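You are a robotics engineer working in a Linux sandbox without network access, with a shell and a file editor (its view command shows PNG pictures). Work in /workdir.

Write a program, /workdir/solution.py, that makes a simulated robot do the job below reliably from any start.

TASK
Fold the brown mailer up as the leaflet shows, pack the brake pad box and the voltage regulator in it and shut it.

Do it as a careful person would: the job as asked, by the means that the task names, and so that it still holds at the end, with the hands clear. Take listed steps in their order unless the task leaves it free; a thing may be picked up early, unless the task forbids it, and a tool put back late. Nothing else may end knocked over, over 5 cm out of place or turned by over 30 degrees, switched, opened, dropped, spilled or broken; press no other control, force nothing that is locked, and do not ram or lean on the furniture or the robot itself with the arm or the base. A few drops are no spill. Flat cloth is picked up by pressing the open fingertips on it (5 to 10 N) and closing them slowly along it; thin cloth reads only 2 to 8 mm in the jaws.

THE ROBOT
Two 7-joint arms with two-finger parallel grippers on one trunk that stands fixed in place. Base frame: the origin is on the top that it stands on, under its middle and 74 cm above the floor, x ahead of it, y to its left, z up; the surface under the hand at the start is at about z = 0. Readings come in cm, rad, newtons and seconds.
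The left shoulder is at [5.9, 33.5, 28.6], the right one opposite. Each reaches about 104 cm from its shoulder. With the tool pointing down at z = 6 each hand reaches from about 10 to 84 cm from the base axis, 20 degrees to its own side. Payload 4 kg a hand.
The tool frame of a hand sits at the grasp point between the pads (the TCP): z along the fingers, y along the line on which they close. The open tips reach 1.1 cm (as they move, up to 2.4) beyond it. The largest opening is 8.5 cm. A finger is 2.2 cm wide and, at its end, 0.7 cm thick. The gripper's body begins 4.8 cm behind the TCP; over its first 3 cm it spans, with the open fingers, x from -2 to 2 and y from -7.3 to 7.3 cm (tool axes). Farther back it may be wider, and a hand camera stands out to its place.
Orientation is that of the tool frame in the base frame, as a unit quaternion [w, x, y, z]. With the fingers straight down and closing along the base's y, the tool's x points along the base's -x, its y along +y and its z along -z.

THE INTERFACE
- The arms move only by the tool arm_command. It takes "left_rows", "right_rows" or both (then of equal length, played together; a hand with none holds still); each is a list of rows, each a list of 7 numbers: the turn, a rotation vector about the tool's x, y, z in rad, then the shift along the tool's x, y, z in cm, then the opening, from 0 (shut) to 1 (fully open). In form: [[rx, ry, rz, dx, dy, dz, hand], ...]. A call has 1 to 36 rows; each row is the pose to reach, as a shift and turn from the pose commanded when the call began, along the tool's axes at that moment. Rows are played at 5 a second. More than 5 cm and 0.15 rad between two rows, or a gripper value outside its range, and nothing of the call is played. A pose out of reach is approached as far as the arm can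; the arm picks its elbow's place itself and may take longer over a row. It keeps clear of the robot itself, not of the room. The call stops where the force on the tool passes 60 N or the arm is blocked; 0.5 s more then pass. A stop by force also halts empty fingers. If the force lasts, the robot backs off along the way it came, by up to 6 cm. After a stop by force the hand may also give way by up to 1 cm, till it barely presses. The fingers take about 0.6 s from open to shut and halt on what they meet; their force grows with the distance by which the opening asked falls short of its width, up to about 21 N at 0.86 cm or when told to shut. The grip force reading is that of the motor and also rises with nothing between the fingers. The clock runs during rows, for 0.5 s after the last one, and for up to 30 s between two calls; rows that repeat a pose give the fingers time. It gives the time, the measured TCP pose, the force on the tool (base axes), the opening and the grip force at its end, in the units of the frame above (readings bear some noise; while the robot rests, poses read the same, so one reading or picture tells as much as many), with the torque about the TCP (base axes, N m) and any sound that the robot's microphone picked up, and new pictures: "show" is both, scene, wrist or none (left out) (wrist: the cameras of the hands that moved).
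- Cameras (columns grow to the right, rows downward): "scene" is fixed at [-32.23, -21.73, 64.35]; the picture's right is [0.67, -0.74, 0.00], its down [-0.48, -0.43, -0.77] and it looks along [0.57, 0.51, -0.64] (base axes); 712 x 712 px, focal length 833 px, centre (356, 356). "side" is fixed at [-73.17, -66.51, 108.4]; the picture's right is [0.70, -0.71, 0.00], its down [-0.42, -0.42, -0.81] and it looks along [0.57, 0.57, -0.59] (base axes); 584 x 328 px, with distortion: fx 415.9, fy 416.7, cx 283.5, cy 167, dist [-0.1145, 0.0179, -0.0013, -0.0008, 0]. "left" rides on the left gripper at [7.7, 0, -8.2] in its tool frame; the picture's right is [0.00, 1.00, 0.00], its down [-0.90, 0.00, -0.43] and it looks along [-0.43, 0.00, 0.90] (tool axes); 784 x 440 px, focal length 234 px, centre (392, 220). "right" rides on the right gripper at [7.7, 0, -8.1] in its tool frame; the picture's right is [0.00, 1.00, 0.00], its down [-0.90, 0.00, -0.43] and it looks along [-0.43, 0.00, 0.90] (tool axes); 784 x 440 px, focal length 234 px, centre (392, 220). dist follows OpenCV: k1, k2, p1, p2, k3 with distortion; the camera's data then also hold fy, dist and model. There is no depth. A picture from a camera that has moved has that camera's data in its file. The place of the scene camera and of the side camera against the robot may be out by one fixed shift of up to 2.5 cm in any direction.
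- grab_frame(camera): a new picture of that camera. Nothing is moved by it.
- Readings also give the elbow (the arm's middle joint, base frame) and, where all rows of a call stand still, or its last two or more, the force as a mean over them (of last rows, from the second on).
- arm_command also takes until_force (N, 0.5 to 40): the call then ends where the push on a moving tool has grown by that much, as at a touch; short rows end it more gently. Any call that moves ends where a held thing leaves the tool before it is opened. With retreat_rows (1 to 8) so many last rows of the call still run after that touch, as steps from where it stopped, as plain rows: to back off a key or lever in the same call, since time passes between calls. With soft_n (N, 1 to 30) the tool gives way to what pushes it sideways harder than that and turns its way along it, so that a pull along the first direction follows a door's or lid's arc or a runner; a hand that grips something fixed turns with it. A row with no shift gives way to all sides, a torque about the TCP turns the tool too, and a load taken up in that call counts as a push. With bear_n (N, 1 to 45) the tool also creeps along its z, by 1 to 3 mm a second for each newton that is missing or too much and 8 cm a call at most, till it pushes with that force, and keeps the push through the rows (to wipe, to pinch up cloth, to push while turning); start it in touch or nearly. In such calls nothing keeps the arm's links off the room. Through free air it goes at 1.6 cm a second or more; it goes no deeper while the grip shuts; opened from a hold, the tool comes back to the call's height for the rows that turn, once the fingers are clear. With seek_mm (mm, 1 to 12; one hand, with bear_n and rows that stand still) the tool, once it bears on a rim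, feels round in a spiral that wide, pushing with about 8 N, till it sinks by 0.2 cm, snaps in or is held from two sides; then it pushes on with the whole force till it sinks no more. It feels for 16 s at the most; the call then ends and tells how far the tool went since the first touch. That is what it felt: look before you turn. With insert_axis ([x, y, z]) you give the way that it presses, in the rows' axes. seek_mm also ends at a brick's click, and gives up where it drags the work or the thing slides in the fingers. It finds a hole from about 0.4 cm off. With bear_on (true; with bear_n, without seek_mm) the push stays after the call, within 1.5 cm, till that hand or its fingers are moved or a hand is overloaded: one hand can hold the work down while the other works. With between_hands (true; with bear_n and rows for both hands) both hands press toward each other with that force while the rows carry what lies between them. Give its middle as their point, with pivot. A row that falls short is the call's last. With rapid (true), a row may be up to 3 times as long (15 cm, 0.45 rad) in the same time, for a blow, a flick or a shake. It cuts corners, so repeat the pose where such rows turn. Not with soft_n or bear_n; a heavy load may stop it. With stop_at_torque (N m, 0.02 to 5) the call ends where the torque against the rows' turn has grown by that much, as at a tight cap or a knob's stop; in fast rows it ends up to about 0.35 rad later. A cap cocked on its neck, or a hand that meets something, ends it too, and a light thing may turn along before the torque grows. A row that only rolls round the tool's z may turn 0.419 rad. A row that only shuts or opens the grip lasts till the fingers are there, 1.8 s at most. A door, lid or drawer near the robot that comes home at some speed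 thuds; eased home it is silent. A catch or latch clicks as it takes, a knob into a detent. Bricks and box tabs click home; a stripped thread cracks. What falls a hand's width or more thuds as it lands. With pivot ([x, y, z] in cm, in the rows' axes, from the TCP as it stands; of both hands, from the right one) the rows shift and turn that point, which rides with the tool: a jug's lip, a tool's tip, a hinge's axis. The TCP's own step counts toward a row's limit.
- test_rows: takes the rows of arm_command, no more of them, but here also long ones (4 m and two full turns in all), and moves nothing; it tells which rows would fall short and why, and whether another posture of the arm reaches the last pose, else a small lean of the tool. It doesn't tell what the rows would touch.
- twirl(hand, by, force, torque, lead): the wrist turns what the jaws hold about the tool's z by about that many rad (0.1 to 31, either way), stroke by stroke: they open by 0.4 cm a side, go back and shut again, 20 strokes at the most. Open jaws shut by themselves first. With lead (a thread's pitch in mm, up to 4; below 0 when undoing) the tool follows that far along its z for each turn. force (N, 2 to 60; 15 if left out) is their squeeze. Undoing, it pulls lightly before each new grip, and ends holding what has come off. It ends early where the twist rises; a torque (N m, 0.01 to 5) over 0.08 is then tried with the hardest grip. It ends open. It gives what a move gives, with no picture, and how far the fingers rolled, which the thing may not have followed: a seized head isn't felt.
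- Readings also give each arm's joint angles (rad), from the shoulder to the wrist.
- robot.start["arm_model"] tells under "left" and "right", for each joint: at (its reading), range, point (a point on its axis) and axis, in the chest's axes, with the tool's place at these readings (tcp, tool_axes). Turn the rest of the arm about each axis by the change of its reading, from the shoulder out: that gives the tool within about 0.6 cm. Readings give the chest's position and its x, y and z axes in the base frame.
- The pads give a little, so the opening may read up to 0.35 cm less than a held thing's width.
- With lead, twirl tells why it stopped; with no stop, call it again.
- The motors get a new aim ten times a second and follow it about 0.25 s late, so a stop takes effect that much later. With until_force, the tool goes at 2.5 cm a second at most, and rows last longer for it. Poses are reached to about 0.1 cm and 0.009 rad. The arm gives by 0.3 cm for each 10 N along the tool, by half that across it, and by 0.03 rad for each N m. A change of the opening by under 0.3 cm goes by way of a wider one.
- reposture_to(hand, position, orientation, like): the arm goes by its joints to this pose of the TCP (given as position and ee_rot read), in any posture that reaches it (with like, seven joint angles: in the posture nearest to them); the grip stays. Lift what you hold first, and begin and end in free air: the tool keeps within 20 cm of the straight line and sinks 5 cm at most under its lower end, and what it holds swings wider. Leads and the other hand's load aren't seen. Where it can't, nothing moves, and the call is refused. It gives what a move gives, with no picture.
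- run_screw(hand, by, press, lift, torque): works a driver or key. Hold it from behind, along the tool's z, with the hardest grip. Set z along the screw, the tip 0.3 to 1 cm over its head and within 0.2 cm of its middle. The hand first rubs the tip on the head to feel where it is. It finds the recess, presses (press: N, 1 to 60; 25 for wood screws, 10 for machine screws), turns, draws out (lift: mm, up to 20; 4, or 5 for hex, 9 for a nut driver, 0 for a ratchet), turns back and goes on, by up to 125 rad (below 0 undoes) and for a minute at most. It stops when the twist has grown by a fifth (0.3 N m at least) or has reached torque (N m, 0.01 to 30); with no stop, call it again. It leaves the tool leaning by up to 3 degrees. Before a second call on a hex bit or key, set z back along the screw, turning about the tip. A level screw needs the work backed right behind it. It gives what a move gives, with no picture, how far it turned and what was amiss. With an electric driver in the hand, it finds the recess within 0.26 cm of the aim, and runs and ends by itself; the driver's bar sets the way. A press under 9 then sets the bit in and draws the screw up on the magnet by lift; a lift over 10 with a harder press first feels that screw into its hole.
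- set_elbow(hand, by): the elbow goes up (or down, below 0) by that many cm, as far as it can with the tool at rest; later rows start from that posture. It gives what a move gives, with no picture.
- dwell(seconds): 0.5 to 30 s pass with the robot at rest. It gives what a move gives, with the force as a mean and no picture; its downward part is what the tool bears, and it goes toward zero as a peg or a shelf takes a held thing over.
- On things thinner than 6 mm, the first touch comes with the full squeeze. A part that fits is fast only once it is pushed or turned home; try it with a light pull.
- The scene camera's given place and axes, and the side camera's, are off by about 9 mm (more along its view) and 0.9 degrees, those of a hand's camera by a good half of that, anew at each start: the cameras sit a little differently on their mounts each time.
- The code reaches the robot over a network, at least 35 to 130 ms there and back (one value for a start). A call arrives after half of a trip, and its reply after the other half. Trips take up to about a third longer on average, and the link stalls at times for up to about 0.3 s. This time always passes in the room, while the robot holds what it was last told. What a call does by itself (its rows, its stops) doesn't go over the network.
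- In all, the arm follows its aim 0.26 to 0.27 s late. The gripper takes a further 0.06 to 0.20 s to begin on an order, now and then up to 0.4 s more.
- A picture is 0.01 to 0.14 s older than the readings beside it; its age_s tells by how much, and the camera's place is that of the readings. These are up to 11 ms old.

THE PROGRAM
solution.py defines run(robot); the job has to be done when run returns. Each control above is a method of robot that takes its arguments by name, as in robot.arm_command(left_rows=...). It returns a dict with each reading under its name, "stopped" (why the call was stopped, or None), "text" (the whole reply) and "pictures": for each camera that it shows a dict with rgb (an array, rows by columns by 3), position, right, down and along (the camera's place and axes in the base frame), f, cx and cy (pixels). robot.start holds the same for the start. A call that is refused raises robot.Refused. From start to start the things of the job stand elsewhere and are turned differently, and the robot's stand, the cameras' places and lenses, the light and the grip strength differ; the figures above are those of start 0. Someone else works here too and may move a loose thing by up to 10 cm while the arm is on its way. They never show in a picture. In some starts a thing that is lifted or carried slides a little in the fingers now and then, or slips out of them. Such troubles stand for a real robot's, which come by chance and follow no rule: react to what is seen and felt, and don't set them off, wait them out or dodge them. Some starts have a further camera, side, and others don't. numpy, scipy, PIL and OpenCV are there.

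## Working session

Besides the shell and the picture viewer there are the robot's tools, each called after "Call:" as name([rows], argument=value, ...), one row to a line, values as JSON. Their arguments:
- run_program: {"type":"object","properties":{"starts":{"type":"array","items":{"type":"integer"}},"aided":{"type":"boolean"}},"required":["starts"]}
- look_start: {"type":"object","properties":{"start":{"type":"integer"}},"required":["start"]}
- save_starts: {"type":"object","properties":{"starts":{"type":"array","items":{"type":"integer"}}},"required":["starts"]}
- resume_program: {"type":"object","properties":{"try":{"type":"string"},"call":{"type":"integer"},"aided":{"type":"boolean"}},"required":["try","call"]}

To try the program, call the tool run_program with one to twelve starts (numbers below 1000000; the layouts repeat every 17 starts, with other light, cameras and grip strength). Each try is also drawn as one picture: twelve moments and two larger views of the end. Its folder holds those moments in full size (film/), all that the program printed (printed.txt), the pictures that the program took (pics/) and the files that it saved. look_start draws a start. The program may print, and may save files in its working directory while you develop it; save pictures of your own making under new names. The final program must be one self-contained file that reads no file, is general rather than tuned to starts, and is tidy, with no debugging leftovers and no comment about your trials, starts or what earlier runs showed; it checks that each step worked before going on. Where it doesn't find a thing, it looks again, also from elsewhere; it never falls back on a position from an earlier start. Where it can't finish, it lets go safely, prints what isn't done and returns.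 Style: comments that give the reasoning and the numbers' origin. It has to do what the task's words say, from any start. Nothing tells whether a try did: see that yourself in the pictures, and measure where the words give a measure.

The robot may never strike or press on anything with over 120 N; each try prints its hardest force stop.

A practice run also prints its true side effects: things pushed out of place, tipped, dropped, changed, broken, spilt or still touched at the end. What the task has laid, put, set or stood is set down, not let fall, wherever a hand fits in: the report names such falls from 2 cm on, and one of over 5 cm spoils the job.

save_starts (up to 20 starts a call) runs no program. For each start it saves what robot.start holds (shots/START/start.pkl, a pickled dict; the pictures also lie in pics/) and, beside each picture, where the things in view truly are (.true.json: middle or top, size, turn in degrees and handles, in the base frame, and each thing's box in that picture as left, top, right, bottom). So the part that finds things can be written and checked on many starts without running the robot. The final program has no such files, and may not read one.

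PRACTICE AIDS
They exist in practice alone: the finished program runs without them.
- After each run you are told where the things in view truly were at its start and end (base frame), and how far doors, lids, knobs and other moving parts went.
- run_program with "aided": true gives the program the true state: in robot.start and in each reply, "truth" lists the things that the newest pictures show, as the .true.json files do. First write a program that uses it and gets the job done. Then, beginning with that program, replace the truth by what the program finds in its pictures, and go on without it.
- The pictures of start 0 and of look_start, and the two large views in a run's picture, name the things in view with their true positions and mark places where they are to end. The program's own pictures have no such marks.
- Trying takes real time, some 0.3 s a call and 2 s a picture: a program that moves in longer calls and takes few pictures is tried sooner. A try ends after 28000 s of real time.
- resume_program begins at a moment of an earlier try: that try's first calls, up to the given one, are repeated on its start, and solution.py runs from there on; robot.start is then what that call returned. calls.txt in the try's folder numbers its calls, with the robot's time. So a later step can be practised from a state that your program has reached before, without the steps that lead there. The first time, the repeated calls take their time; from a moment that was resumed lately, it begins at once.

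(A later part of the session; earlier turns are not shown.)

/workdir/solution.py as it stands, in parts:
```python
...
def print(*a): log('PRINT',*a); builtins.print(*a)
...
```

```bash
cd /workdir/dev; cat core.py
```

```text
"""Fold the mailer as its leaflet shows, pack the brake pad box and the voltage regulator, and shut it.

The mailer is modelled as rigid panels on springy creases. Fitting that model's outline to the pictures tells where
it lies and how far each crease is bent, and all paths of the hands are laid out in its frame. One hand holds while
the other folds. Each step is checked by sight, force, the fingers' gap or sound, and is done again if it failed.

Lengths are in cm, forces in N, and angles in degrees except for those of joints and rows, which are in rad.
"""
import re
from collections import namedtuple
from contextlib import suppress
from dataclasses import dataclass, replace
from functools import partial
from itertools import pairwise, product

import cv2
import numpy as np
from scipy import ndimage
from scipy.spatial.distance import cdist
from scipy.spatial.transform import Rotation as Rot

HANDS = ("left", "right")
OTHER = {"left": "right", "right": "left"}
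EX, EY, EZ = np.eye(3)
rad = np.radians


def vec(*v):
    return np.array(v, float)


def unit(v):
    return np.asarray(v, float) / np.linalg.norm(v)


def turn(axis, degrees):
    return Rot.from_rotvec(np.asarray(axis, float) * rad(degrees)).as_matrix()


def rotvec(R):
    return Rot.from_matrix(R).as_rotvec()


def sin(degrees):
    return np.sin(rad(degrees))


def cos(degrees):
    return np.cos(rad(degrees))


def first_good(options, merit, enough):
    """The first option whose merit is enough, else the best, as (merit, option)."""
    tried = []
    for option in options:
        tried.append((merit(option), option))
        if tried[-1][0] >= enough:
            break
    return max(tried, key=lambda pair: pair[0])


def down(camera_side):
    """Tool axes with the fingers straight down and the hand camera on the given side."""
    x = unit(camera_side)
    return np.column_stack([x, np.cross(-EZ, x), -EZ])


# ---------------------------------------------------------------------------------------------------------------
# The robot.

OPEN = 8.5    # the fingers' largest gap
FINGER = 1.1  # half a finger's width, and half the thickness of both when they are shut
WRIST = 31    # from the TCP back to where the wrist bends
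GIVE = 0.055  # cm by which arm and finger yield sideways for each N
CRUISE = 24   # the height at which the fingers clear the open lid
# Where the hands wait: out of each other's way, with their cameras looking down on the work.
REST = {"left": vec(34, 48, 32), "right": vec(33, -10, 32)}


def tip_length(gap):
    """How far the tips reach beyond the TCP: 1.1 when open and 2.4 when shut, as they swing on 5.715 cm links."""
    return np.sqrt(5.715 ** 2 - (gap / 2 - 0.62) ** 2) - 3.29


class Pose:
    """A hand's TCP `p`, its tool axes as the columns of `R`, and the gap between its fingers."""

    def __init__(self, p, R, gap):
        self.p, self.R, self.gap = np.asarray(p, float), R, gap

    def moved(self, shift=0, gap=None):
        return Pose(self.p + shift, self.R, self.gap if gap is None else gap)

    def distance(self, other):
        """A turn counts as its arc at the knuckles, 7 cm out."""
        return np.linalg.norm(self.p - other.p) + 5 * np.linalg.norm(self.R - other.R)

    def back(self, by):
        """Drawn back along the fingers."""
        return self.moved(-by * self.R[:, 2])

    def lifted(self, height=CRUISE):
        return self.moved(EZ * max(0, height - self.p[2]))


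def tip_at(point, R, gap, offset=(0, 0, 0)):
    """Pose that has the point `offset` from the middle between the fingertips at `point`."""
    return Pose(np.asarray(point, float) - offset - R[:, 2] * tip_length(gap), R, gap)


class Place:
    """A frame on the table. Calling it takes points and poses into the base frame, and `local` takes them back."""

    def __init__(self, x, y, yaw):
        self.x, self.y, self.yaw = x, y, yaw
        self.o, self.R = vec(x, y, 0), turn(EZ, yaw)

    def __call__(self, a):
        if isinstance(a, Pose):
            return Pose(self.o + self.R @ a.p, self.R @ a.R, a.gap)
        if isinstance(a, (list, tuple)):
            return [self(b) for b in a]
        return self.o + np.asarray(a, float) @ self.R.T

    def local(self, a):
        if isinstance(a, Pose):
            return Pose(self.R.T @ (a.p - self.o), self.R.T @ a.R, a.gap)
        return (np.asarray(a, float) - self.o) @ self.R

    def distance(self, other):
        """A degree counts as 0.2 cm, its arc at the mailer's corners."""
        return np.linalg.norm(self.o - other.o) + 0.2 * abs(self.yaw - other.yaw)

    def towards(self, other, share):
        return Place(*(self.o + share * (other.o - self.o))[:2], self.yaw + share * (other.yaw - self.yaw))


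def between(start, poses, step=4.0, twist=0.14):
    """The way through the poses in rows of at most `step` cm and `twist` rad, which also sets the speed."""
    out = []
    for end in poses:
        v = rotvec(start.R.T @ end.R)
        n = int(np.ceil(max(1, np.linalg.norm(end.p - start.p) / step, np.linalg.norm(v) / twist,
                            abs(end.gap - start.gap) / min(2.5, 2 * step))))
        for t in np.arange(1, n + 1) / n:
            out.append(Pose(start.p + t * (end.p - start.p), start.R @ Rot.from_rotvec(t * v).as_matrix(),
                            start.gap + t * (end.gap - start.gap)))
        start = end
    return out


class Arm:
    """An arm's kinematics, to choose beforehand a posture in which no joint comes to its end during a move."""

    def __init__(self, model, chest):
        self.at, self.limits = np.array(model["at"]), np.array(model["range"])
        self.points = np.array(model["point"]) + chest
        self.axes = np.array([unit(a) for a in model["axis"]])
        self.tcp = np.array(model["tcp"]) + chest
        self.tool = Rot.from_matrix(np.array(model["tool_axes"]).T).as_matrix()
        self.K = np.array([np.cross(np.eye(3), a) for a in self.axes])

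    def reach(self, poses, shifts=np.zeros((1, 3))):
        """For each of the shifts, how far the wrist stays within 24.5 to 73 cm of the shoulder, the elbow's range."""
        spans = cdist(self.points[1] - shifts, np.reshape([pose.back(WRIST).p for pose in poses], (-1, 3)))
        return np.minimum(spans - 24.5, 73 - spans).min(1, initial=20)

    def forward(self, q):
        """For rows of seven joint angles: the TCP, the tool's axes, and each joint's point and axis."""
        n = len(q)
        R, t = np.tile(np.eye(3), (n, 1, 1)), np.zeros((n, 3))
        points, axes = np.empty((n, 7, 3)), np.empty((n, 7, 3))
        for j, K in enumerate(self.K):
            points[:, j], axes[:, j] = R @ self.points[j] + t, R @ self.axes[j]
            a = (q[:, j] - self.at[j])[:, None, None]
            R = R @ (np.eye(3) + np.sin(a) * K + (1 - np.cos(a)) * (K @ K))
            t = points[:, j] - R @ self.points[j]
        return R @ self.tcp + t, R @ self.tool, points, axes

    def solve(self, q, p, R, rounds):
        """Damped least squares toward a pose, with 30 cm counting as 1 rad. The spare freedom keeps the joints
        0.4 rad off their ends and the elbow up. Gives the joint angles and what they still miss."""
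        lo, hi = self.limits.T
        for _ in range(rounds):
            at, axes_now, points, axes = self.forward(q)
            miss = np.hstack([(p - at) / 30, rotvec(R @ axes_now.transpose(0, 2, 1))])
            J = np.concatenate([np.cross(axes, at[:, None] - points) / 30, axes], 2).transpose(0, 2, 1)
            inverse = J.transpose(0, 2, 1) @ np.linalg.inv(J @ J.transpose(0, 2, 1) + 1e-4 * np.eye(6))
            wish = 0.3 * (np.maximum(0, lo + 0.4 - q) - np.maximum(0, q - hi + 0.4))
            wish[:, 2] -= 0.05 * q[:, 2]
            dq = (inverse @ (miss[..., None] - J @ wish[..., None]))[..., 0] + wish
            q = np.clip(q + dq / np.maximum(1, np.abs(dq).max(1, keepdims=True) / 0.4), lo, hi)
        return q, np.linalg.norm(miss, axis=1)

    def postures(self, poses, q=None):
        """Joint paths along the poses, from `q` or several windings of the wrist, with their room to the limits."""
        path = [poses[0]] + between(poses[0], poses[1:], 3.0, 0.15)
        if q is None:
            w = path[0].back(WRIST).p - self.points[1]
            q1 = np.arctan2(w[1], w[0]) * self.axes[0, 2]
            q = [[q1, 0.5, 0, 1.9, a, b, c] for a in (-1.8, 0, 1.8) for b in (-0.7, 0.7) for c in (-2.2, 0, 2.2)]
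            q, miss = self.solve(np.array(q), path[0].p, path[0].R, 40)
        track, room = [], np.full(len(q), 1.0)
        for pose in path:
            q, miss = self.solve(q, pose.p, pose.R, 4)
            # The elbow's angle is the same in every posture, so it needs less of a margin.
            gap = np.minimum(q - self.limits[:, 0], self.limits[:, 1] - q) * [1, 1, 1, 3, 1, 1, 1]
            room = np.minimum(room, gap.min(1) - 20 * miss)
            track.append(q)
        return np.array(track).transpose(1, 0, 2), room


def chain(a, b, radius, n):
    """Balls (x, y, z, r) along a line."""
    return np.column_stack([np.linspace(a, b, n), np.full(n, radius)])


def hand_balls(pose):
    """The fingers with their links, the cameras, the palm and the wrist as balls, sized from the pictures."""
    half, tip = pose.gap / 2, tip_length(pose.gap)
    knuckle = (5.4 + 0.26 * half, -6 - 0.26 * half)
    quarter = np.vstack([chain((0.7, half + 0.4, tip - 0.4), (0.7, half + 0.8, tip - 3.4), 0.42, 6),
                         chain((0.7, half + 2.3, tip - 4), (0.7, *knuckle), 0.85, 6),
                         chain((1.2, half + 0.8, tip - 4.8), (1.2, 1.3, -7.5), 0.75, 5),
                         chain((0.7, *knuckle), (0.7, 3.2, -8), 0.85, 3)])
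    balls = np.vstack([quarter * [x, y, 1, 1] for x in (1, -1) for y in (1, -1)]
                      + [chain((6, -3, -15.4), (6, 3, -15.4), 2.0, 4), chain((-4, 0, -8.8), (-4, 0, -11.2), 1.6, 3),
                         chain((4, 0, -11.5), (8.6, 0, -9.4), 1.9, 3), chain((0, 0, -11), (0, 0, -27), 3.9, 8),
                         chain((0, -2, -6.8), (0, 2, -6.8), 2.3, 3), [(0, 0, -WRIST, 4.7)]])
    return np.column_stack([balls[:, :3] @ pose.R.T + pose.p, balls[:, 3]])


# The robot's fixed parts: the arms' feet and shoulders, and the mast with its foot and bracket.
TRUNK = np.vstack([chain((6, 33.3, 2), (6, 33.3, 29), 4.7, 12), chain((6, -33.3, 2), (6, -33.3, 29), 4.7, 12),
                   chain((6, 33.3, 26), (6, 33.3, 34), 6.8, 3), chain((6, -33.3, 26), (6, -33.3, 34), 6.8, 3),
                   chain((0, 0, 3), (0, 0, 9), 5.5, 3), chain((-8, 0, 14), (3.5, 0, 14), 3.5, 6),
                   chain((-3, 0, 16), (-17, 0, 75), 2.6, 40)])


class Trouble(Exception):
    """A step did not go as planned."""


def require(condition, otherwise):
    if not condition:
        raise Trouble(otherwise)


class Robot:
    """Moves the hands along poses in the base frame; `aim` is the pose that each hand was last told."""

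    def __init__(self, robot):
        self.io, self.now = robot, robot.start
        self.arm = {h: Arm(robot.start["arm_model"][h], robot.start["chest position"]) for h in HANDS}
        self.aim = {h: self.pose(h) for h in HANDS}
        self.rest = REST
        self.site = None  # the surroundings, once they have been seen
        self.clicks = 0

    def pose(self, hand):
        w, x, y, z = self.now[hand + "_ee_rot"]
        return Pose(self.now[hand + "_position"], Rot.from_quat([x, y, z, w]).as_matrix(),
                    float(np.clip(self.now[hand + "_gripper_width"], 0, OPEN)))

    def joints(self, hand):
        return np.array(self.now[hand + "_joint angles"])

    def force(self, hand):
        return np.array(self.now.get(hand + "_mean force", self.now[hand + "_ft_force"]))

    def balls(self, hand):
        """The whole arm as it stands."""
        joints = self.arm[hand].forward(self.joints(hand)[None])[2][0]
        return np.vstack([hand_balls(self.pose(hand)), chain(joints[1], joints[3], 6, 14),
                          chain(joints[3], joints[5], 5, 12)])

    def rows(self, hand, path):
        a = self.aim[hand]
        return [[*map(float, rotvec(a.R.T @ b.R)), *map(float, a.R.T @ (b.p - a.p)),
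                 float(np.clip(b.gap / OPEN, 0, 1))] for b in path]

    def play(self, paths, **options):
        """One call. Gives the number of rows that were begun.

        Rows count from the commanded pose, which no reading tells, so `aim` follows it: after a stop, a press or
        a row that fell short, it is taken from where the hand is."""
        self.now = self.io.arm_command(**{h + "_rows": self.rows(h, p) for h, p in paths.items()}, **options)
        self.clicks += "click" in str(self.now.get("heard"))
        stopped = self.now["stopped"]
        row = re.search(r"row (\d+)", stopped or "")
        for hand, path in paths.items():
            begun = min(len(path), int(row.group(1))) if row else len(path)
            got, last = self.pose(hand), path[begun - 1]
            if stopped and "now the measured" in stopped:
                last = got.moved(gap=last.gap)
            elif stopped:
                passed = between(self.aim[hand], path[:begun], 0.03)
                last = min(passed, key=got.distance)
                if np.linalg.norm(last.p - got.p) > 0.3:
                    last = got.moved(gap=last.gap)
            elif "bear_n" in options:
                last = got.moved(gap=last.gap)
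            elif np.linalg.norm(last.p - got.p) > 0.25 and np.linalg.norm(self.force(hand)) < 2:
                last = Pose(got.p, last.R, last.gap)
            self.aim[hand] = last
        return begun

    def move_both(self, goals, step=4.0, twist=0.14, holding=False, **options):
        """Each hand goes through its poses. False if a touch that was asked for ended the move."""
        paths = {h: between(self.aim[h], g, step, twist) for h, g in goals.items()}
        while True:
            n = min(36, max(map(len, paths.values())))
            begun = self.play({h: (p + p[-1:] * n)[:n] for h, p in paths.items()}, **options)
            stopped = self.now["stopped"] or ""
            if "as was asked" in stopped:
                return False
            # Card that slides between the pads as it folds also reads as a lost hold; that is no trouble.
            if stopped and (holding or "left the tool" not in stopped):
                raise Trouble(stopped)
            for hand, path in paths.items():
                if f"{hand} hand out of reach" in self.now["text"] and self.pose(hand).distance(path[:begun][-1]) > 1.5:
                    self.aim[hand] = self.pose(hand).moved(gap=self.aim[hand].gap)
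                    raise Trouble(f"the {hand} arm does not reach its pose")
            done = begun - bool(stopped)
            paths = {h: between(self.aim[h], p[done:]) for h, p in paths.items() if p[done:]}
            if not paths:
                return True

    def move(self, hand, poses, step=4.0, twist=0.14, **options):
        return self.move_both({hand: poses if isinstance(poses, list) else [poses]}, step, twist, **options)

    def shift(self, hand, by, step=4.0, gap=None, **options):
        return self.move(hand, self.aim[hand].moved(by, gap), step, **options)

    def lift(self, hand, by):
        """Rise from a press. The robot's aim lay below the reading by the arm's give, so it is read anew."""
        for _ in range(4):
            self.shift(hand, by * EZ, 1.0)
            if self.force(hand)[2] < 2.5:
                break
        self.aim[hand] = Pose(self.pose(hand).p, self.aim[hand].R, self.aim[hand].gap)

    def parked(self, hand, a):
        """Poses at the hand's resting place that follow well on `a`: swung round the shoulder, upright or not."""
        was, then = (p - self.arm[hand].points[1] for p in (a.back(WRIST).p, self.rest[hand]))
        swing = turn(EZ, np.degrees(np.arctan2(then[1], then[0]) - np.arctan2(was[1], was[0])))
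        upright = Rot.align_vectors([-EZ], [a.R[:, 2]])[0].as_matrix() @ a.R
        return [Pose(self.rest[hand], R, a.gap) for R in (swing @ upright, a.R, swing @ a.R)]

    def tightness(self, start, end):
        """By how much the hand passes the surroundings closer than 1.5 cm; each cm counts as 0.1 rad of a joint."""
        return max(0, 1.5 - self.site.clearance(between(start, [start, end]))[0]) / 10 if self.site else 0

    def park(self, hand, gap=None):
        """Go straight up, and then to the resting place."""
        def room(way):
            return min(0.03, self.arm[hand].postures([a] + way, self.joints(hand)[None])[1][0]) - self.tightness(*way)

        a = self.aim[hand]
        if np.linalg.norm(a.p - self.rest[hand]) < 1 and gap in (None, a.gap):
            return
        require(np.linalg.norm(self.aim[OTHER[hand]].p - self.rest[hand]) > 18, "the other hand is in the way")
        up, home = max(([a.lifted(z), home] for z in (CRUISE, 14) for home in self.parked(hand, a)), key=room)
        try:
            self.move(hand, [up, home.moved(gap=gap)])
        except Trouble:
            # The other arm may be in the way upward, or a joint at its end. Above the mailer's walls the straight
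            # way will do, or else a swing of the whole arm.
            if self.now["stopped"] or self.pose(hand).p[2] < 9:
                raise
            try:
                self.move(hand, home)
            except Trouble:
                require(self.pose(hand).p[2] > 14 and self.take_posture(hand, [home]), f"the {hand} arm is stuck")
            self.shift(hand, 0, gap=gap)

    def ways(self, hand, poses):
        """Ways from the resting place through the poses, the best first: (room to the limits, home, joints there)."""
        found = []
        for home in self.parked(hand, poses[0]):
            track, room = self.arm[hand].postures([home] + poses)
            # Room counts most; then come little travel of the joints and an upright elbow.
            cost = (-np.minimum(room, 0.35) + 0.01 * np.abs(track[:, 0] - self.joints(hand)).sum(1)
                    + 0.01 * np.abs(np.diff(track, axis=1)).sum((1, 2)) + 0.1 * np.abs(track[:, :, 2]).max(1))
            best = np.argmin(cost)
            found.append((cost[best] + self.tightness(home, poses[0]), room[best], home, track[best, 0]))
        return [way[1:] for way in sorted(found, key=lambda way: way[0])]

    def take_posture(self, hand, poses):
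        """Swing to the resting place, into a posture that goes on through the poses. False if that is refused."""
        for _, home, joints in self.ways(hand, poses):
            x, y, z, w = Rot.from_matrix(home.R).as_quat()
            with suppress(self.io.Refused):
                self.now = self.io.reposture_to(hand=hand, position=home.p.tolist(), orientation=[w, x, y, z],
                                                like=joints.tolist())
                self.aim[hand] = (self.pose(hand) if self.now["stopped"] else home).moved(gap=self.aim[hand].gap)
                return True
        return False

    def travel(self, hand, poses):
        """Go through free air to the first of the poses, in a posture that reaches them all."""
        first, over = poses[0], poses[0].lifted()
        self.park(hand, first.gap)
        self.take_posture(hand, [over] + poses)
        try:
            self.move(hand, [over, first])
        except Trouble:
            # Just short of its goal the hand may meet the other arm, which leaves more room lower down.
            if self.now["stopped"] or self.pose(hand).distance(over) > 6:
                raise
            self.move(hand, [self.aim[hand].moved((first.p - over.p) / 2), first])
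```

```bash
cd /workdir/dev; cat core.py sight.py paths.py places.py steps.py > ../solution.py; cp ../solution.py final66.py; cd ..; python3 -c "
import solution; print(solution.run, solution.TRIES)"; tail -8 solution.py
```

```text
<function run at 0x7fb082fe93a0> 4


def run(robot):
    job = Job(robot)
    steps = job.steps()
    while steps and job.attempt(*steps[0]):
        steps.pop(0)
    print("Not done: " + "; ".join(step[0] for step in steps) if steps else "The mailer is folded, packed and shut.")
```

Call:
run_program(starts=[204,205,206,207,208,209,210,211,212,213,214,218], aided=false)

```text
start 204: the program ran to its end; ended at 339 s after 130 calls; force stops 0; side effects: returns regulator on the floor; returns regulator was dropped, not set down; picture: runs/066_start204/film.png
truly, at the start (base frame, cm): brown mailer middle [7.5, 16.0, 0.2], turned -75.0 degrees; brake pad box middle [31.9, 4.4, 0.9], turned 8.0 degrees; brown mailer inside top [7.9, 16.1, 0.3], turned -75.0 degrees; voltage regulator middle [26.4, 46.7, 0.9], turned -15.0 degrees; mailer leaflet middle [49.9, 19.5, 13.3], turned -88.0 degrees; brown mailer right lid wing middle [26.0, 10.5, 0.2], turned to 0.0 degrees (shut 90.0, open 0.0); red plug middle [23.2, -6.4, 0.7], turned -90.0 degrees; red plug middle [23.2, -11.6, 0.7], turned -90.0 degrees; brown mailer right back ear middle [18.1, 7.7, 0.2], turned to 0.0 degrees (shut 90.0, open 0.0); blue plug middle [23.2, -14.9, 0.7], turned -90.0 degrees; brown mailer left lid wing middle [20.9, 29.9, 0.2], turned to 0.0 degrees (shut 90.0, open 0.0); brown mailer tuck flap middle [30.9, 22.2, 0.2], turned to -0.0 degrees (shut 90.0, open 0.0); brown mailer lid middle [23.4, 20.2, 0.2], turned to -0.0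 degrees (shut 90.0, open 0.0); blue plug middle [23.2, -20.1, 0.7], turned -90.0 degrees; brown mailer right inner wall middle [12.3, -2.2, 0.2], turned to -0.0 degrees (shut 90.0, open 0.0); brown mailer right wall top middle [11.5, 1.0, 0.2], turned to -0.0 degrees (shut 90.0, open 0.0)
truly, at the end (base frame, cm): brown mailer middle [7.5, 16.0, 0.2], turned -75.0 degrees; brake pad box middle [34.2, -21.5, 0.9], turned 0.0 degrees; brown mailer inside top [7.9, 16.1, 0.3], turned -75.0 degrees; voltage regulator middle [9.5, 80.5, -73.0], turned 109.0 degrees; red plug middle [23.2, -11.6, 0.7], turned -90.0 degrees; red plug middle [23.2, -6.4, 0.7], turned -90.0 degrees; blue plug middle [23.2, -14.9, 0.7], turned -90.0 degrees; blue plug middle [23.2, -20.1, 0.7], turned -90.0 degrees; red lead middle [11.4, -9.0, 0.3]; brown mailer right lid wing middle [26.0, 10.5, 0.2], turned to 0.0 degrees (shut 90.0, open 0.0); brown mailer right inner wall middle [12.3, -2.2, 0.2], turned to -0.0 degrees (shut 90.0, open 0.0); brown mailer left lid wing middle [20.9, 29.9, 0.2], turned to 0.0 degrees (shut 90.0, open 0.0); blue lead middle [11.5, -17.5, 0.3]; brown mailer right back ear middle [18.1, 7.7, 0.2], turned to 0.0 degrees (shut 90.0, open 0.0); brown mailer right wall top middle [11.5, 1.0, 0.2], turned to -0.0 degrees (shut 90.0, open 0.0); mailer leaflet middle [49.9, 19.5, 13.3], turned -88.0 degrees
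truly, parts that move: brown mailer right lid wing turns from 90 (shut) to 0 (open) degrees: 0 at the start, 0 to 0 on the way, 0 at the end; brown mailer right back ear turns from 90 (shut) to 0 (open) degrees: 0 at the start, 0 to 0 on the way, 0 at the end; brown mailer left lid wing turns from 90 (shut) to 0 (open) degrees: 0 at the start, 0 to 0 on the way, 0 at the end; brown mailer tuck flap turns from 90 (shut) to 0 (open) degrees: -0 at the start, -0 to -0 on the way, -0 at the end; brown mailer lid turns from 90 (shut) to 0 (open) degrees: -0 at the start, -0 to -0 on the way, -0 at the end; brown mailer right inner wall turns from 90 (shut) to 0 (open) degrees: -0 at the start, -0 to -0 on the way, -0 at the end; brown mailer right wall top turns from 90 (shut) to 0 (open) degrees: -0 at the start, -0 to -0 on the way, -0 at the end; brown mailer right outer wall turns from 90 (shut) to 0 (open) degrees: -0 at the start, -0 to -0 on the way, -0 at the end
Trying to set the voltage regulator aside: the table is not felt under the load
Trying to set the voltage regulator aside: the voltage regulator is not where it was
Trying to set the voltage regulator aside: the voltage regulator is not to be seen
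Trying to set the voltage regulator aside: the voltage regulator is not to be seen
Not done: set the voltage regulator aside; fold up the back wall; fold up the front wall; fold in the right front ear; fold in the right back ear; fold in the left front ear; fold in the left back ear; roll over the left side wall; roll over the right side wall; pack the brake pad box; pack the voltage regulator; shut the lid

start 205: the program ran to its end; ended at 1420 s after 579 calls; force stops 0; side effects: none; picture: runs/066_start205/film.png
truly, at the start (base frame, cm): brown mailer middle [14.2, 12.8, 0.2], turned -79.0 degrees; brake pad box middle [28.9, -4.5, 0.9], turned -26.0 degrees; brown mailer inside top [14.6, 12.8, 0.3], turned -79.0 degrees; voltage regulator middle [32.1, 38.9, 0.9], turned 150.0 degrees; mailer leaflet middle [51.7, 19.7, 13.3], turned -90.0 degrees; brown mailer tuck flap middle [38.0, 17.3, 0.2], turned to -0.0 degrees (shut 90.0, open 0.0); brown mailer right lid wing middle [32.3, 6.0, 0.2], turned to 0.0 degrees (shut 90.0, open 0.0); brown mailer lid middle [30.4, 15.8, 0.2], turned to -0.0 degrees (shut 90.0, open 0.0); brown mailer right back ear middle [24.3, 3.7, 0.2], turned to 0.0 degrees (shut 90.0, open 0.0); brown mailer back wall middle [22.4, 14.3, 0.2], turned to -0.0 degrees (shut 90.0, open 0.0); brown mailer left lid wing middle [28.5, 25.7, 0.2], turned to 0.0 degrees (shut 90.0, open 0.0); red plug middle [23.2, -11.4, 0.7], turned -90.0 degrees; brown mailer right outer wall middle [16.5, 1.0, 0.2], turned to -0.0 degrees (shut 90.0, open 0.0); brown mailer right wall top middle [17.1, -2.4, 0.2], turned to -0.0 degrees (shut 90.0, open 0.0); brown mailer left back ear middle [20.3, 24.9, 0.2], turned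 to 0.0 degrees (shut 90.0, open 0.0); brown mailer right inner wall middle [17.8, -5.8, 0.2], turned to -0.0 degrees (shut 90.0, open 0.0)
truly, at the end (base frame, cm): brown mailer middle [25.3, 19.2, 0.2], turned -90.0 degrees; brake pad box middle [25.6, 22.8, 1.2], turned 1.0 degrees; brown mailer inside top [25.7, 19.2, 0.3], turned -90.0 degrees; voltage regulator middle [25.2, 15.4, 1.2], turned -180.0 degrees; red plug middle [23.2, -11.4, 0.7], turned -90.0 degrees; red plug middle [23.2, -16.6, 0.7], turned -90.0 degrees; brown mailer left wall top middle [25.3, 27.7, 6.4], turned to 93.2 degrees (shut 90.0, open 0.0); brown mailer right wall top middle [25.2, 10.7, 6.4], turned to 92.6 degrees (shut 90.0, open 0.0); blue plug middle [23.2, -19.9, 0.7], turned -90.0 degrees; brown mailer left back ear middle [28.1, 27.7, 3.1], turned to 89.5 degrees (shut 90.0, open 0.0); brown mailer left outer wall middle [25.3, 28.0, 3.3], turned to 89.6 degrees (shut 90.0, open 0.0); brown mailer right back ear middle [28.0, 10.7, 3.1], turned to 89.5 degrees (shut 90.0, open 0.0); brown mailer right outer wall middle [25.2, 10.3, 3.3], turned to 89.6 degrees (shut 90.0, open 0.0); blue plug middle [23.2, -25.1, 0.7], turned -90.0 degrees; brown mailer left lid wing middle [25.5, 26.7, 3.9], turned to 94.3 degrees (shut 90.0, open 0.0); brown mailer left inner wall middle [25.3, 27.3, 3.4], turned to 86.1 degrees (shut 90.0, open 0.0)
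truly, parts that move: brown mailer tuck flap turns from 90 (shut) to 0 (open) degrees: -0 at the start, -28.5 to 108.1 on the way, 88 at the end; brown mailer right lid wing turns from 90 (shut) to 0 (open) degrees: 0 at the start, -0.2 to 172 on the way, 101.4 at the end; brown mailer lid turns from 90 (shut) to 0 (open) degrees: -0 at the start, -49.2 to 91.5 on the way, 91.4 at the end; brown mailer right back ear turns from 90 (shut) to 0 (open) degrees: 0 at the start, -68.6 to 172 on the way, 89.5 at the end; brown mailer back wall turns from 90 (shut) to 0 (open) degrees: -0 at the start, -0.1 to 161.3 on the way, 91.2 at the end; brown mailer left lid wing turns from 90 (shut) to 0 (open) degrees: 0 at the start, 0 to 172 on the way, 94.3 at the end; brown mailer right outer wall turns from 90 (shut) to 0 (open) degrees: -0 at the start, -0 to 90.7 on the way, 89.6 at the end; brown mailer right wall top turns from 90 (shut) to 0 (open) degrees: -0 at the start, -0 to 94.5 on the way, 92.6 at the end
Trying to set the voltage regulator aside: stopped in row 24 (left hand): the held thing left the tool; the commanded pose is now the measured one
Trying to set the voltage regulator aside: the voltage regulator is not where it was
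The mailer is folded, packed and shut.

start 206: the program ran to its end; ended at 1445 s after 570 calls; force stops 0; side effects: none; picture: runs/066_start206/film.png
truly, at the start (base frame, cm): brown mailer middle [16.2, 53.8, 0.2], turned -85.0 degrees; brake pad box middle [30.5, 28.6, 0.9], turned 98.0 degrees; brown mailer inside top [16.6, 53.8, 0.3], turned -85.0 degrees; voltage regulator middle [29.0, 73.3, 0.9], turned 155.0 degrees; blue plug middle [23.2, 4.9, 0.7], turned -90.0 degrees; wiring chart middle [42.4, -22.0, 13.3], turned -90.0 degrees; blue plug middle [23.2, 10.1, 0.7], turned -90.0 degrees; red plug middle [23.2, 13.4, 0.7], turned -90.0 degrees; brown mailer left inner wall middle [14.6, 72.6, 0.2], turned to -0.0 degrees (shut 90.0, open 0.0); red plug middle [23.2, 18.6, 0.7], turned -90.0 degrees; brown mailer left wall top middle [14.9, 69.2, 0.2], turned to -0.0 degrees (shut 90.0, open 0.0); brown mailer left front ear middle [7.2, 63.8, 0.2], turned to -0.0 degrees (shut 90.0, open 0.0); brown mailer left outer wall middle [15.2, 65.7, 0.2], turned to -0.0 degrees (shut 90.0, open 0.0); blue lead middle [11.5, 7.5, 0.3]; brown mailer left back ear middle [23.4, 65.2, 0.2], turned to 0.0 degrees (shut 90.0, open 0.0); red lead middle [11.4, 16.0, 0.3]
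truly, at the end (base frame, cm): brown mailer middle [30.2, 27.2, 0.2], turned -100.0 degrees; brake pad box middle [31.0, 30.7, 1.2], turned -10.0 degrees; brown mailer inside top [30.6, 27.2, 0.3], turned -100.0 degrees; voltage regulator middle [29.1, 23.9, 1.2], turned 170.0 degrees; brown mailer right wall top middle [28.7, 18.9, 6.5], turned to 89.2 degrees (shut 90.0, open 0.0); brown mailer right back ear middle [31.5, 18.4, 3.1], turned to 89.5 degrees (shut 90.0, open 0.0); brown mailer right lid wing middle [29.0, 19.8, 3.9], turned to 93.7 degrees (shut 90.0, open 0.0); brown mailer right outer wall middle [28.7, 18.5, 3.3], turned to 89.6 degrees (shut 90.0, open 0.0); brown mailer right inner wall middle [28.8, 19.2, 3.4], turned to 90.2 degrees (shut 90.0, open 0.0); brown mailer right front ear middle [25.5, 19.4, 3.4], turned to 89.5 degrees (shut 90.0, open 0.0); blue plug middle [23.2, 4.9, 0.7], turned -90.0 degrees; brown mailer lid middle [30.2, 27.2, 6.2], turned to 91.4 degrees (shut 90.0, open 0.0); blue plug middle [23.2, 10.1, 0.7], turned -90.0 degrees; red plug middle [23.0, 14.0, 0.7], turned -86.0 degrees; red plug middle [23.1, 18.1, 0.7], turned -94.0 degrees; brown mailer back wall middle [35.2, 26.4, 3.3], turned to 91.2 degrees (shut 90.0, open 0.0)
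truly, parts that move: brown mailer left inner wall turns from 90 (shut) to 0 (open) degrees: -0 at the start, -0 to 109.6 on the way, 89.1 at the end; brown mailer left wall top turns from 90 (shut) to 0 (open) degrees: -0 at the start, -0 to 91 on the way, 90.2 at the end; brown mailer left front ear turns from 90 (shut) to 0 (open) degrees: -0 at the start, -77 to 172 on the way, 89.5 at the end; brown mailer left outer wall turns from 90 (shut) to 0 (open) degrees: -0 at the start, -0.1 to 90.7 on the way, 89.6 at the end; brown mailer left back ear turns from 90 (shut) to 0 (open) degrees: 0 at the start, -37.7 to 172 on the way, 89.5 at the end; brown mailer right lid wing turns from 90 (shut) to 0 (open) degrees: 0 at the start, -1.2 to 172 on the way, 93.7 at the end; brown mailer lid turns from 90 (shut) to 0 (open) degrees: -0 at the start, -37.8 to 91.5 on the way, 91.4 at the end; brown mailer right back ear turns from 90 (shut) to 0 (open) degrees: 0 at the start, -37.7 to 172 on the way, 89.5 at the end
The mailer is folded, packed and shut.

start 207: the program ran to its end; ended at 1201 s after 458 calls; force stops 0; side effects: none; picture: runs/066_start207/film.png
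truly, at the start (base frame, cm): brown mailer middle [14.1, 16.5, 0.2], turned -109.0 degrees; brake pad box middle [20.5, -4.3, 0.9], turned 72.0 degrees; brown mailer inside top [14.5, 16.4, 0.3], turned -109.0 degrees; voltage regulator middle [40.7, 39.0, 0.9], turned 47.0 degrees; mailer leaflet middle [53.5, 8.3, 13.3], turned -87.0 degrees; brown mailer tuck flap middle [37.0, 8.7, 0.2], turned to -0.0 degrees (shut 90.0, open 0.0); brown mailer right lid wing middle [26.4, 1.8, 0.2], turned to 0.0 degrees (shut 90.0, open 0.0); brown mailer lid middle [29.7, 11.2, 0.2], turned to -0.0 degrees (shut 90.0, open 0.0); brown mailer left lid wing middle [32.9, 20.7, 0.2], turned to 0.0 degrees (shut 90.0, open 0.0); brown mailer back wall middle [22.0, 13.8, 0.2], turned to -0.0 degrees (shut 90.0, open 0.0); brown mailer right back ear middle [18.3, 3.7, 0.2], turned to 0.0 degrees (shut 90.0, open 0.0); red plug middle [23.2, -11.4, 0.7], turned -90.0 degrees; red plug middle [23.2, -16.6, 0.7], turned -90.0 degrees; brown mailer left back ear middle [25.3, 24.1, 0.2], turned to 0.0 degrees (shut 90.0, open 0.0); blue plug middle [23.2, -19.9, 0.7], turned -90.0 degrees; brown mailer right outer wall middle [10.2, 5.2, 0.2], turned to -0.0 degrees (shut 90.0, open 0.0)
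truly, at the end (base frame, cm): brown mailer middle [25.9, 19.3, 0.2], turned -89.0 degrees; brake pad box middle [26.3, 23.4, 1.2], turned -178.0 degrees; brown mailer inside top [26.3, 19.3, 0.3], turned -89.0 degrees; voltage regulator middle [26.9, 16.0, 1.2], turned 2.0 degrees; red plug middle [23.2, -11.4, 0.7], turned -90.0 degrees; brown mailer left wall top middle [25.7, 27.8, 6.4], turned to 93.2 degrees (shut 90.0, open 0.0); red plug middle [23.2, -16.6, 0.7], turned -90.0 degrees; brown mailer right wall top middle [26.1, 10.8, 6.4], turned to 93.7 degrees (shut 90.0, open 0.0); blue plug middle [23.2, -19.9, 0.7], turned -90.0 degrees; brown mailer left back ear middle [28.5, 27.9, 3.1], turned to 89.5 degrees (shut 90.0, open 0.0); brown mailer left outer wall middle [25.7, 28.1, 3.3], turned to 89.6 degrees (shut 90.0, open 0.0); mailer leaflet middle [53.5, 8.3, 13.3], turned -87.0 degrees; brown mailer right back ear middle [28.9, 10.8, 3.1], turned to 89.5 degrees (shut 90.0, open 0.0); brown mailer right outer wall middle [26.1, 10.4, 3.3], turned to 89.6 degrees (shut 90.0, open 0.0); brown mailer left lid wing middle [25.8, 26.5, 4.0], turned to 101.0 degrees (shut 90.0, open 0.0); brown mailer left inner wall middle [25.7, 27.4, 3.4], turned to 86.1 degrees (shut 90.0, open 0.0)
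truly, parts that move: brown mailer tuck flap turns from 90 (shut) to 0 (open) degrees: -0 at the start, -28.4 to 107.9 on the way, 88 at the end; brown mailer right lid wing turns from 90 (shut) to 0 (open) degrees: 0 at the start, -0.2 to 172 on the way, 94.2 at the end; brown mailer lid turns from 90 (shut) to 0 (open) degrees: -0 at the start, -45.9 to 91.5 on the way, 91.4 at the end; brown mailer left lid wing turns from 90 (shut) to 0 (open) degrees: 0 at the start, 0 to 172 on the way, 101 at the end; brown mailer back wall turns from 90 (shut) to 0 (open) degrees: -0 at the start, -0.1 to 158.1 on the way, 91.2 at the end; brown mailer right back ear turns from 90 (shut) to 0 (open) degrees: 0 at the start, -58.3 to 172 on the way, 89.5 at the end; brown mailer left back ear turns from 90 (shut) to 0 (open) degrees: 0 at the start, -58.3 to 172 on the way, 89.5 at the end; brown mailer right outer wall turns from 90 (shut) to 0 (open) degrees: -0 at the start, -0 to 90.6 on the way, 89.6 at the end
The mailer is folded, packed and shut.

start 208: the program ran to its end; ended at 1411 s after 533 calls; force stops 0; side effects: none; picture: runs/066_start208/film.png
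truly, at the start (base frame, cm): brown mailer middle [9.7, 16.7, 0.2], turned -92.0 degrees; brake pad box middle [33.2, -3.6, 0.9], turned -15.0 degrees; brown mailer inside top [10.1, 16.7, 0.3], turned -92.0 degrees; voltage regulator middle [19.3, 44.9, 0.9], turned 132.0 degrees; mailer leaflet middle [51.4, 15.0, 13.3], turned -85.0 degrees; brown mailer tuck flap middle [33.9, 16.0, 0.2], turned to -0.0 degrees (shut 90.0, open 0.0); brown mailer right lid wing middle [25.8, 6.2, 0.2], turned to 0.0 degrees (shut 90.0, open 0.0); brown mailer lid middle [26.1, 16.2, 0.2], turned to -0.0 degrees (shut 90.0, open 0.0); red plug middle [23.2, -6.4, 0.7], turned -90.0 degrees; brown mailer right back ear middle [17.5, 5.7, 0.2], turned to 0.0 degrees (shut 90.0, open 0.0); red plug middle [23.2, -11.6, 0.7], turned -90.0 degrees; brown mailer back wall middle [18.0, 16.4, 0.2], turned to -0.0 degrees (shut 90.0, open 0.0); brown mailer left lid wing middle [26.4, 26.2, 0.2], turned to 0.0 degrees (shut 90.0, open 0.0); blue plug middle [23.2, -14.9, 0.7], turned -90.0 degrees; brown mailer right outer wall middle [9.3, 4.7, 0.2], turned to -0.0 degrees (shut 90.0, open 0.0); brown mailer right wall top middle [9.2, 1.2, 0.2], turned to -0.0 degrees (shut 90.0, open 0.0)
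truly, at the end (base frame, cm): brown mailer middle [25.1, 19.2, 0.2], turned -90.0 degrees; brake pad box middle [25.5, 23.0, 1.2], turned 2.0 degrees; brown mailer inside top [25.5, 19.2, 0.3], turned -90.0 degrees; voltage regulator middle [26.6, 15.6, 1.2], turned 0.0 degrees; red plug middle [23.2, -11.6, 0.7], turned -90.0 degrees; red plug middle [23.2, -6.4, 0.7], turned -90.0 degrees; blue plug middle [23.2, -14.9, 0.7], turned -90.0 degrees; brown mailer left wall top middle [25.1, 27.7, 6.4], turned to 93.7 degrees (shut 90.0, open 0.0); brown mailer right wall top middle [25.2, 10.7, 6.4], turned to 93.3 degrees (shut 90.0, open 0.0); blue plug middle [23.2, -20.1, 0.7], turned -90.0 degrees; brown mailer left back ear middle [27.9, 27.7, 3.1], turned to 89.5 degrees (shut 90.0, open 0.0); brown mailer right back ear middle [28.0, 10.7, 3.1], turned to 89.5 degrees (shut 90.0, open 0.0); brown mailer left outer wall middle [25.1, 28.0, 3.3], turned to 89.6 degrees (shut 90.0, open 0.0); brown mailer right outer wall middle [25.2, 10.3, 3.3], turned to 89.6 degrees (shut 90.0, open 0.0); brown mailer left lid wing middle [25.3, 26.5, 4.0], turned to 100.7 degrees (shut 90.0, open 0.0); brown mailer left inner wall middle [25.1, 27.3, 3.3], turned to 85.6 degrees (shut 90.0, open 0.0)
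truly, parts that move: brown mailer tuck flap turns from 90 (shut) to 0 (open) degrees: -0 at the start, -28.6 to 109.6 on the way, 88 at the end; brown mailer right lid wing turns from 90 (shut) to 0 (open) degrees: 0 at the start, -0.1 to 172 on the way, 101.3 at the end; brown mailer lid turns from 90 (shut) to 0 (open) degrees: -0 at the start, -46.5 to 91.5 on the way, 91.4 at the end; brown mailer right back ear turns from 90 (shut) to 0 (open) degrees: 0 at the start, -59.9 to 172 on the way, 89.5 at the end; brown mailer back wall turns from 90 (shut) to 0 (open) degrees: -0 at the start, -0.1 to 158.4 on the way, 91.2 at the end; brown mailer left lid wing turns from 90 (shut) to 0 (open) degrees: 0 at the start, 0 to 172 on the way, 100.7 at the end; brown mailer right outer wall turns from 90 (shut) to 0 (open) degrees: -0 at the start, -0 to 90.5 on the way, 89.6 at the end; brown mailer right wall top turns from 90 (shut) to 0 (open) degrees: -0 at the start, -0 to 95.3 on the way, 93.3 at the end
The mailer is folded, packed and shut.

start 209: the program ran to its end; ended at 1286 s after 498 calls; force stops 0; side effects: none; picture: runs/066_start209/film.png
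truly, at the start (base frame, cm): brown mailer middle [5.5, 18.0, 0.2], turned -87.0 degrees; brake pad box middle [22.5, -6.2, 0.9], turned 5.0 degrees; brown mailer inside top [5.9, 18.0, 0.3], turned -87.0 degrees; voltage regulator middle [23.1, 37.2, 0.9], turned -102.0 degrees; mailer leaflet middle [51.0, 17.9, 13.3], turned -86.0 degrees; brown mailer tuck flap middle [29.7, 19.1, 0.2], turned to -0.0 degrees (shut 90.0, open 0.0); brown mailer right lid wing middle [22.4, 8.8, 0.2], turned to 0.0 degrees (shut 90.0, open 0.0); brown mailer lid middle [22.0, 18.8, 0.2], turned to -0.0 degrees (shut 90.0, open 0.0); red plug middle [23.2, -11.4, 0.7], turned -90.0 degrees; brown mailer right back ear middle [14.2, 7.6, 0.2], turned to 0.0 degrees (shut 90.0, open 0.0); brown mailer left lid wing middle [21.5, 28.7, 0.2], turned to 0.0 degrees (shut 90.0, open 0.0); red plug middle [23.2, -16.6, 0.7], turned -90.0 degrees; brown mailer back wall middle [13.9, 18.4, 0.2], turned to -0.0 degrees (shut 90.0, open 0.0); blue plug middle [23.2, -19.9, 0.7], turned -90.0 degrees
truly, at the end (base frame, cm): brown mailer middle [25.1, 18.7, 0.2], turned -90.0 degrees; brown mailer inside top [25.5, 18.7, 0.3], turned -90.0 degrees; voltage regulator middle [25.5, 15.5, 1.2], turned 180.0 degrees; red plug middle [23.2, -11.4, 0.7], turned -90.0 degrees; red plug middle [23.2, -16.6, 0.7], turned -90.0 degrees; brown mailer right wall top middle [25.1, 10.2, 6.4], turned to 93.0 degrees (shut 90.0, open 0.0); brown mailer left wall top middle [25.2, 27.3, 6.4], turned to 93.7 degrees (shut 90.0, open 0.0); blue plug middle [23.2, -19.9, 0.7], turned -90.0 degrees; brown mailer right outer wall middle [25.1, 9.9, 3.3], turned to 89.6 degrees (shut 90.0, open 0.0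); brown mailer left back ear middle [28.0, 27.2, 3.1], turned to 89.5 degrees (shut 90.0, open 0.0); blue plug middle [23.2, -25.1, 0.7], turned -90.0 degrees; brown mailer left outer wall middle [25.2, 27.6, 3.3], turned to 89.6 degrees (shut 90.0, open 0.0); brown mailer right inner wall middle [25.1, 10.6, 3.4], turned to 86.3 degrees (shut 90.0, open 0.0); brown mailer right lid wing middle [25.2, 11.5, 4.0], turned to 101.3 degrees (shut 90.0, open 0.0); brown mailer left inner wall middle [25.2, 26.9, 3.3], turned to 85.7 degrees (shut 90.0, open 0.0); brown mailer left lid wing middle [25.3, 26.0, 4.0], turned to 101.6 degrees (shut 90.0, open 0.0)
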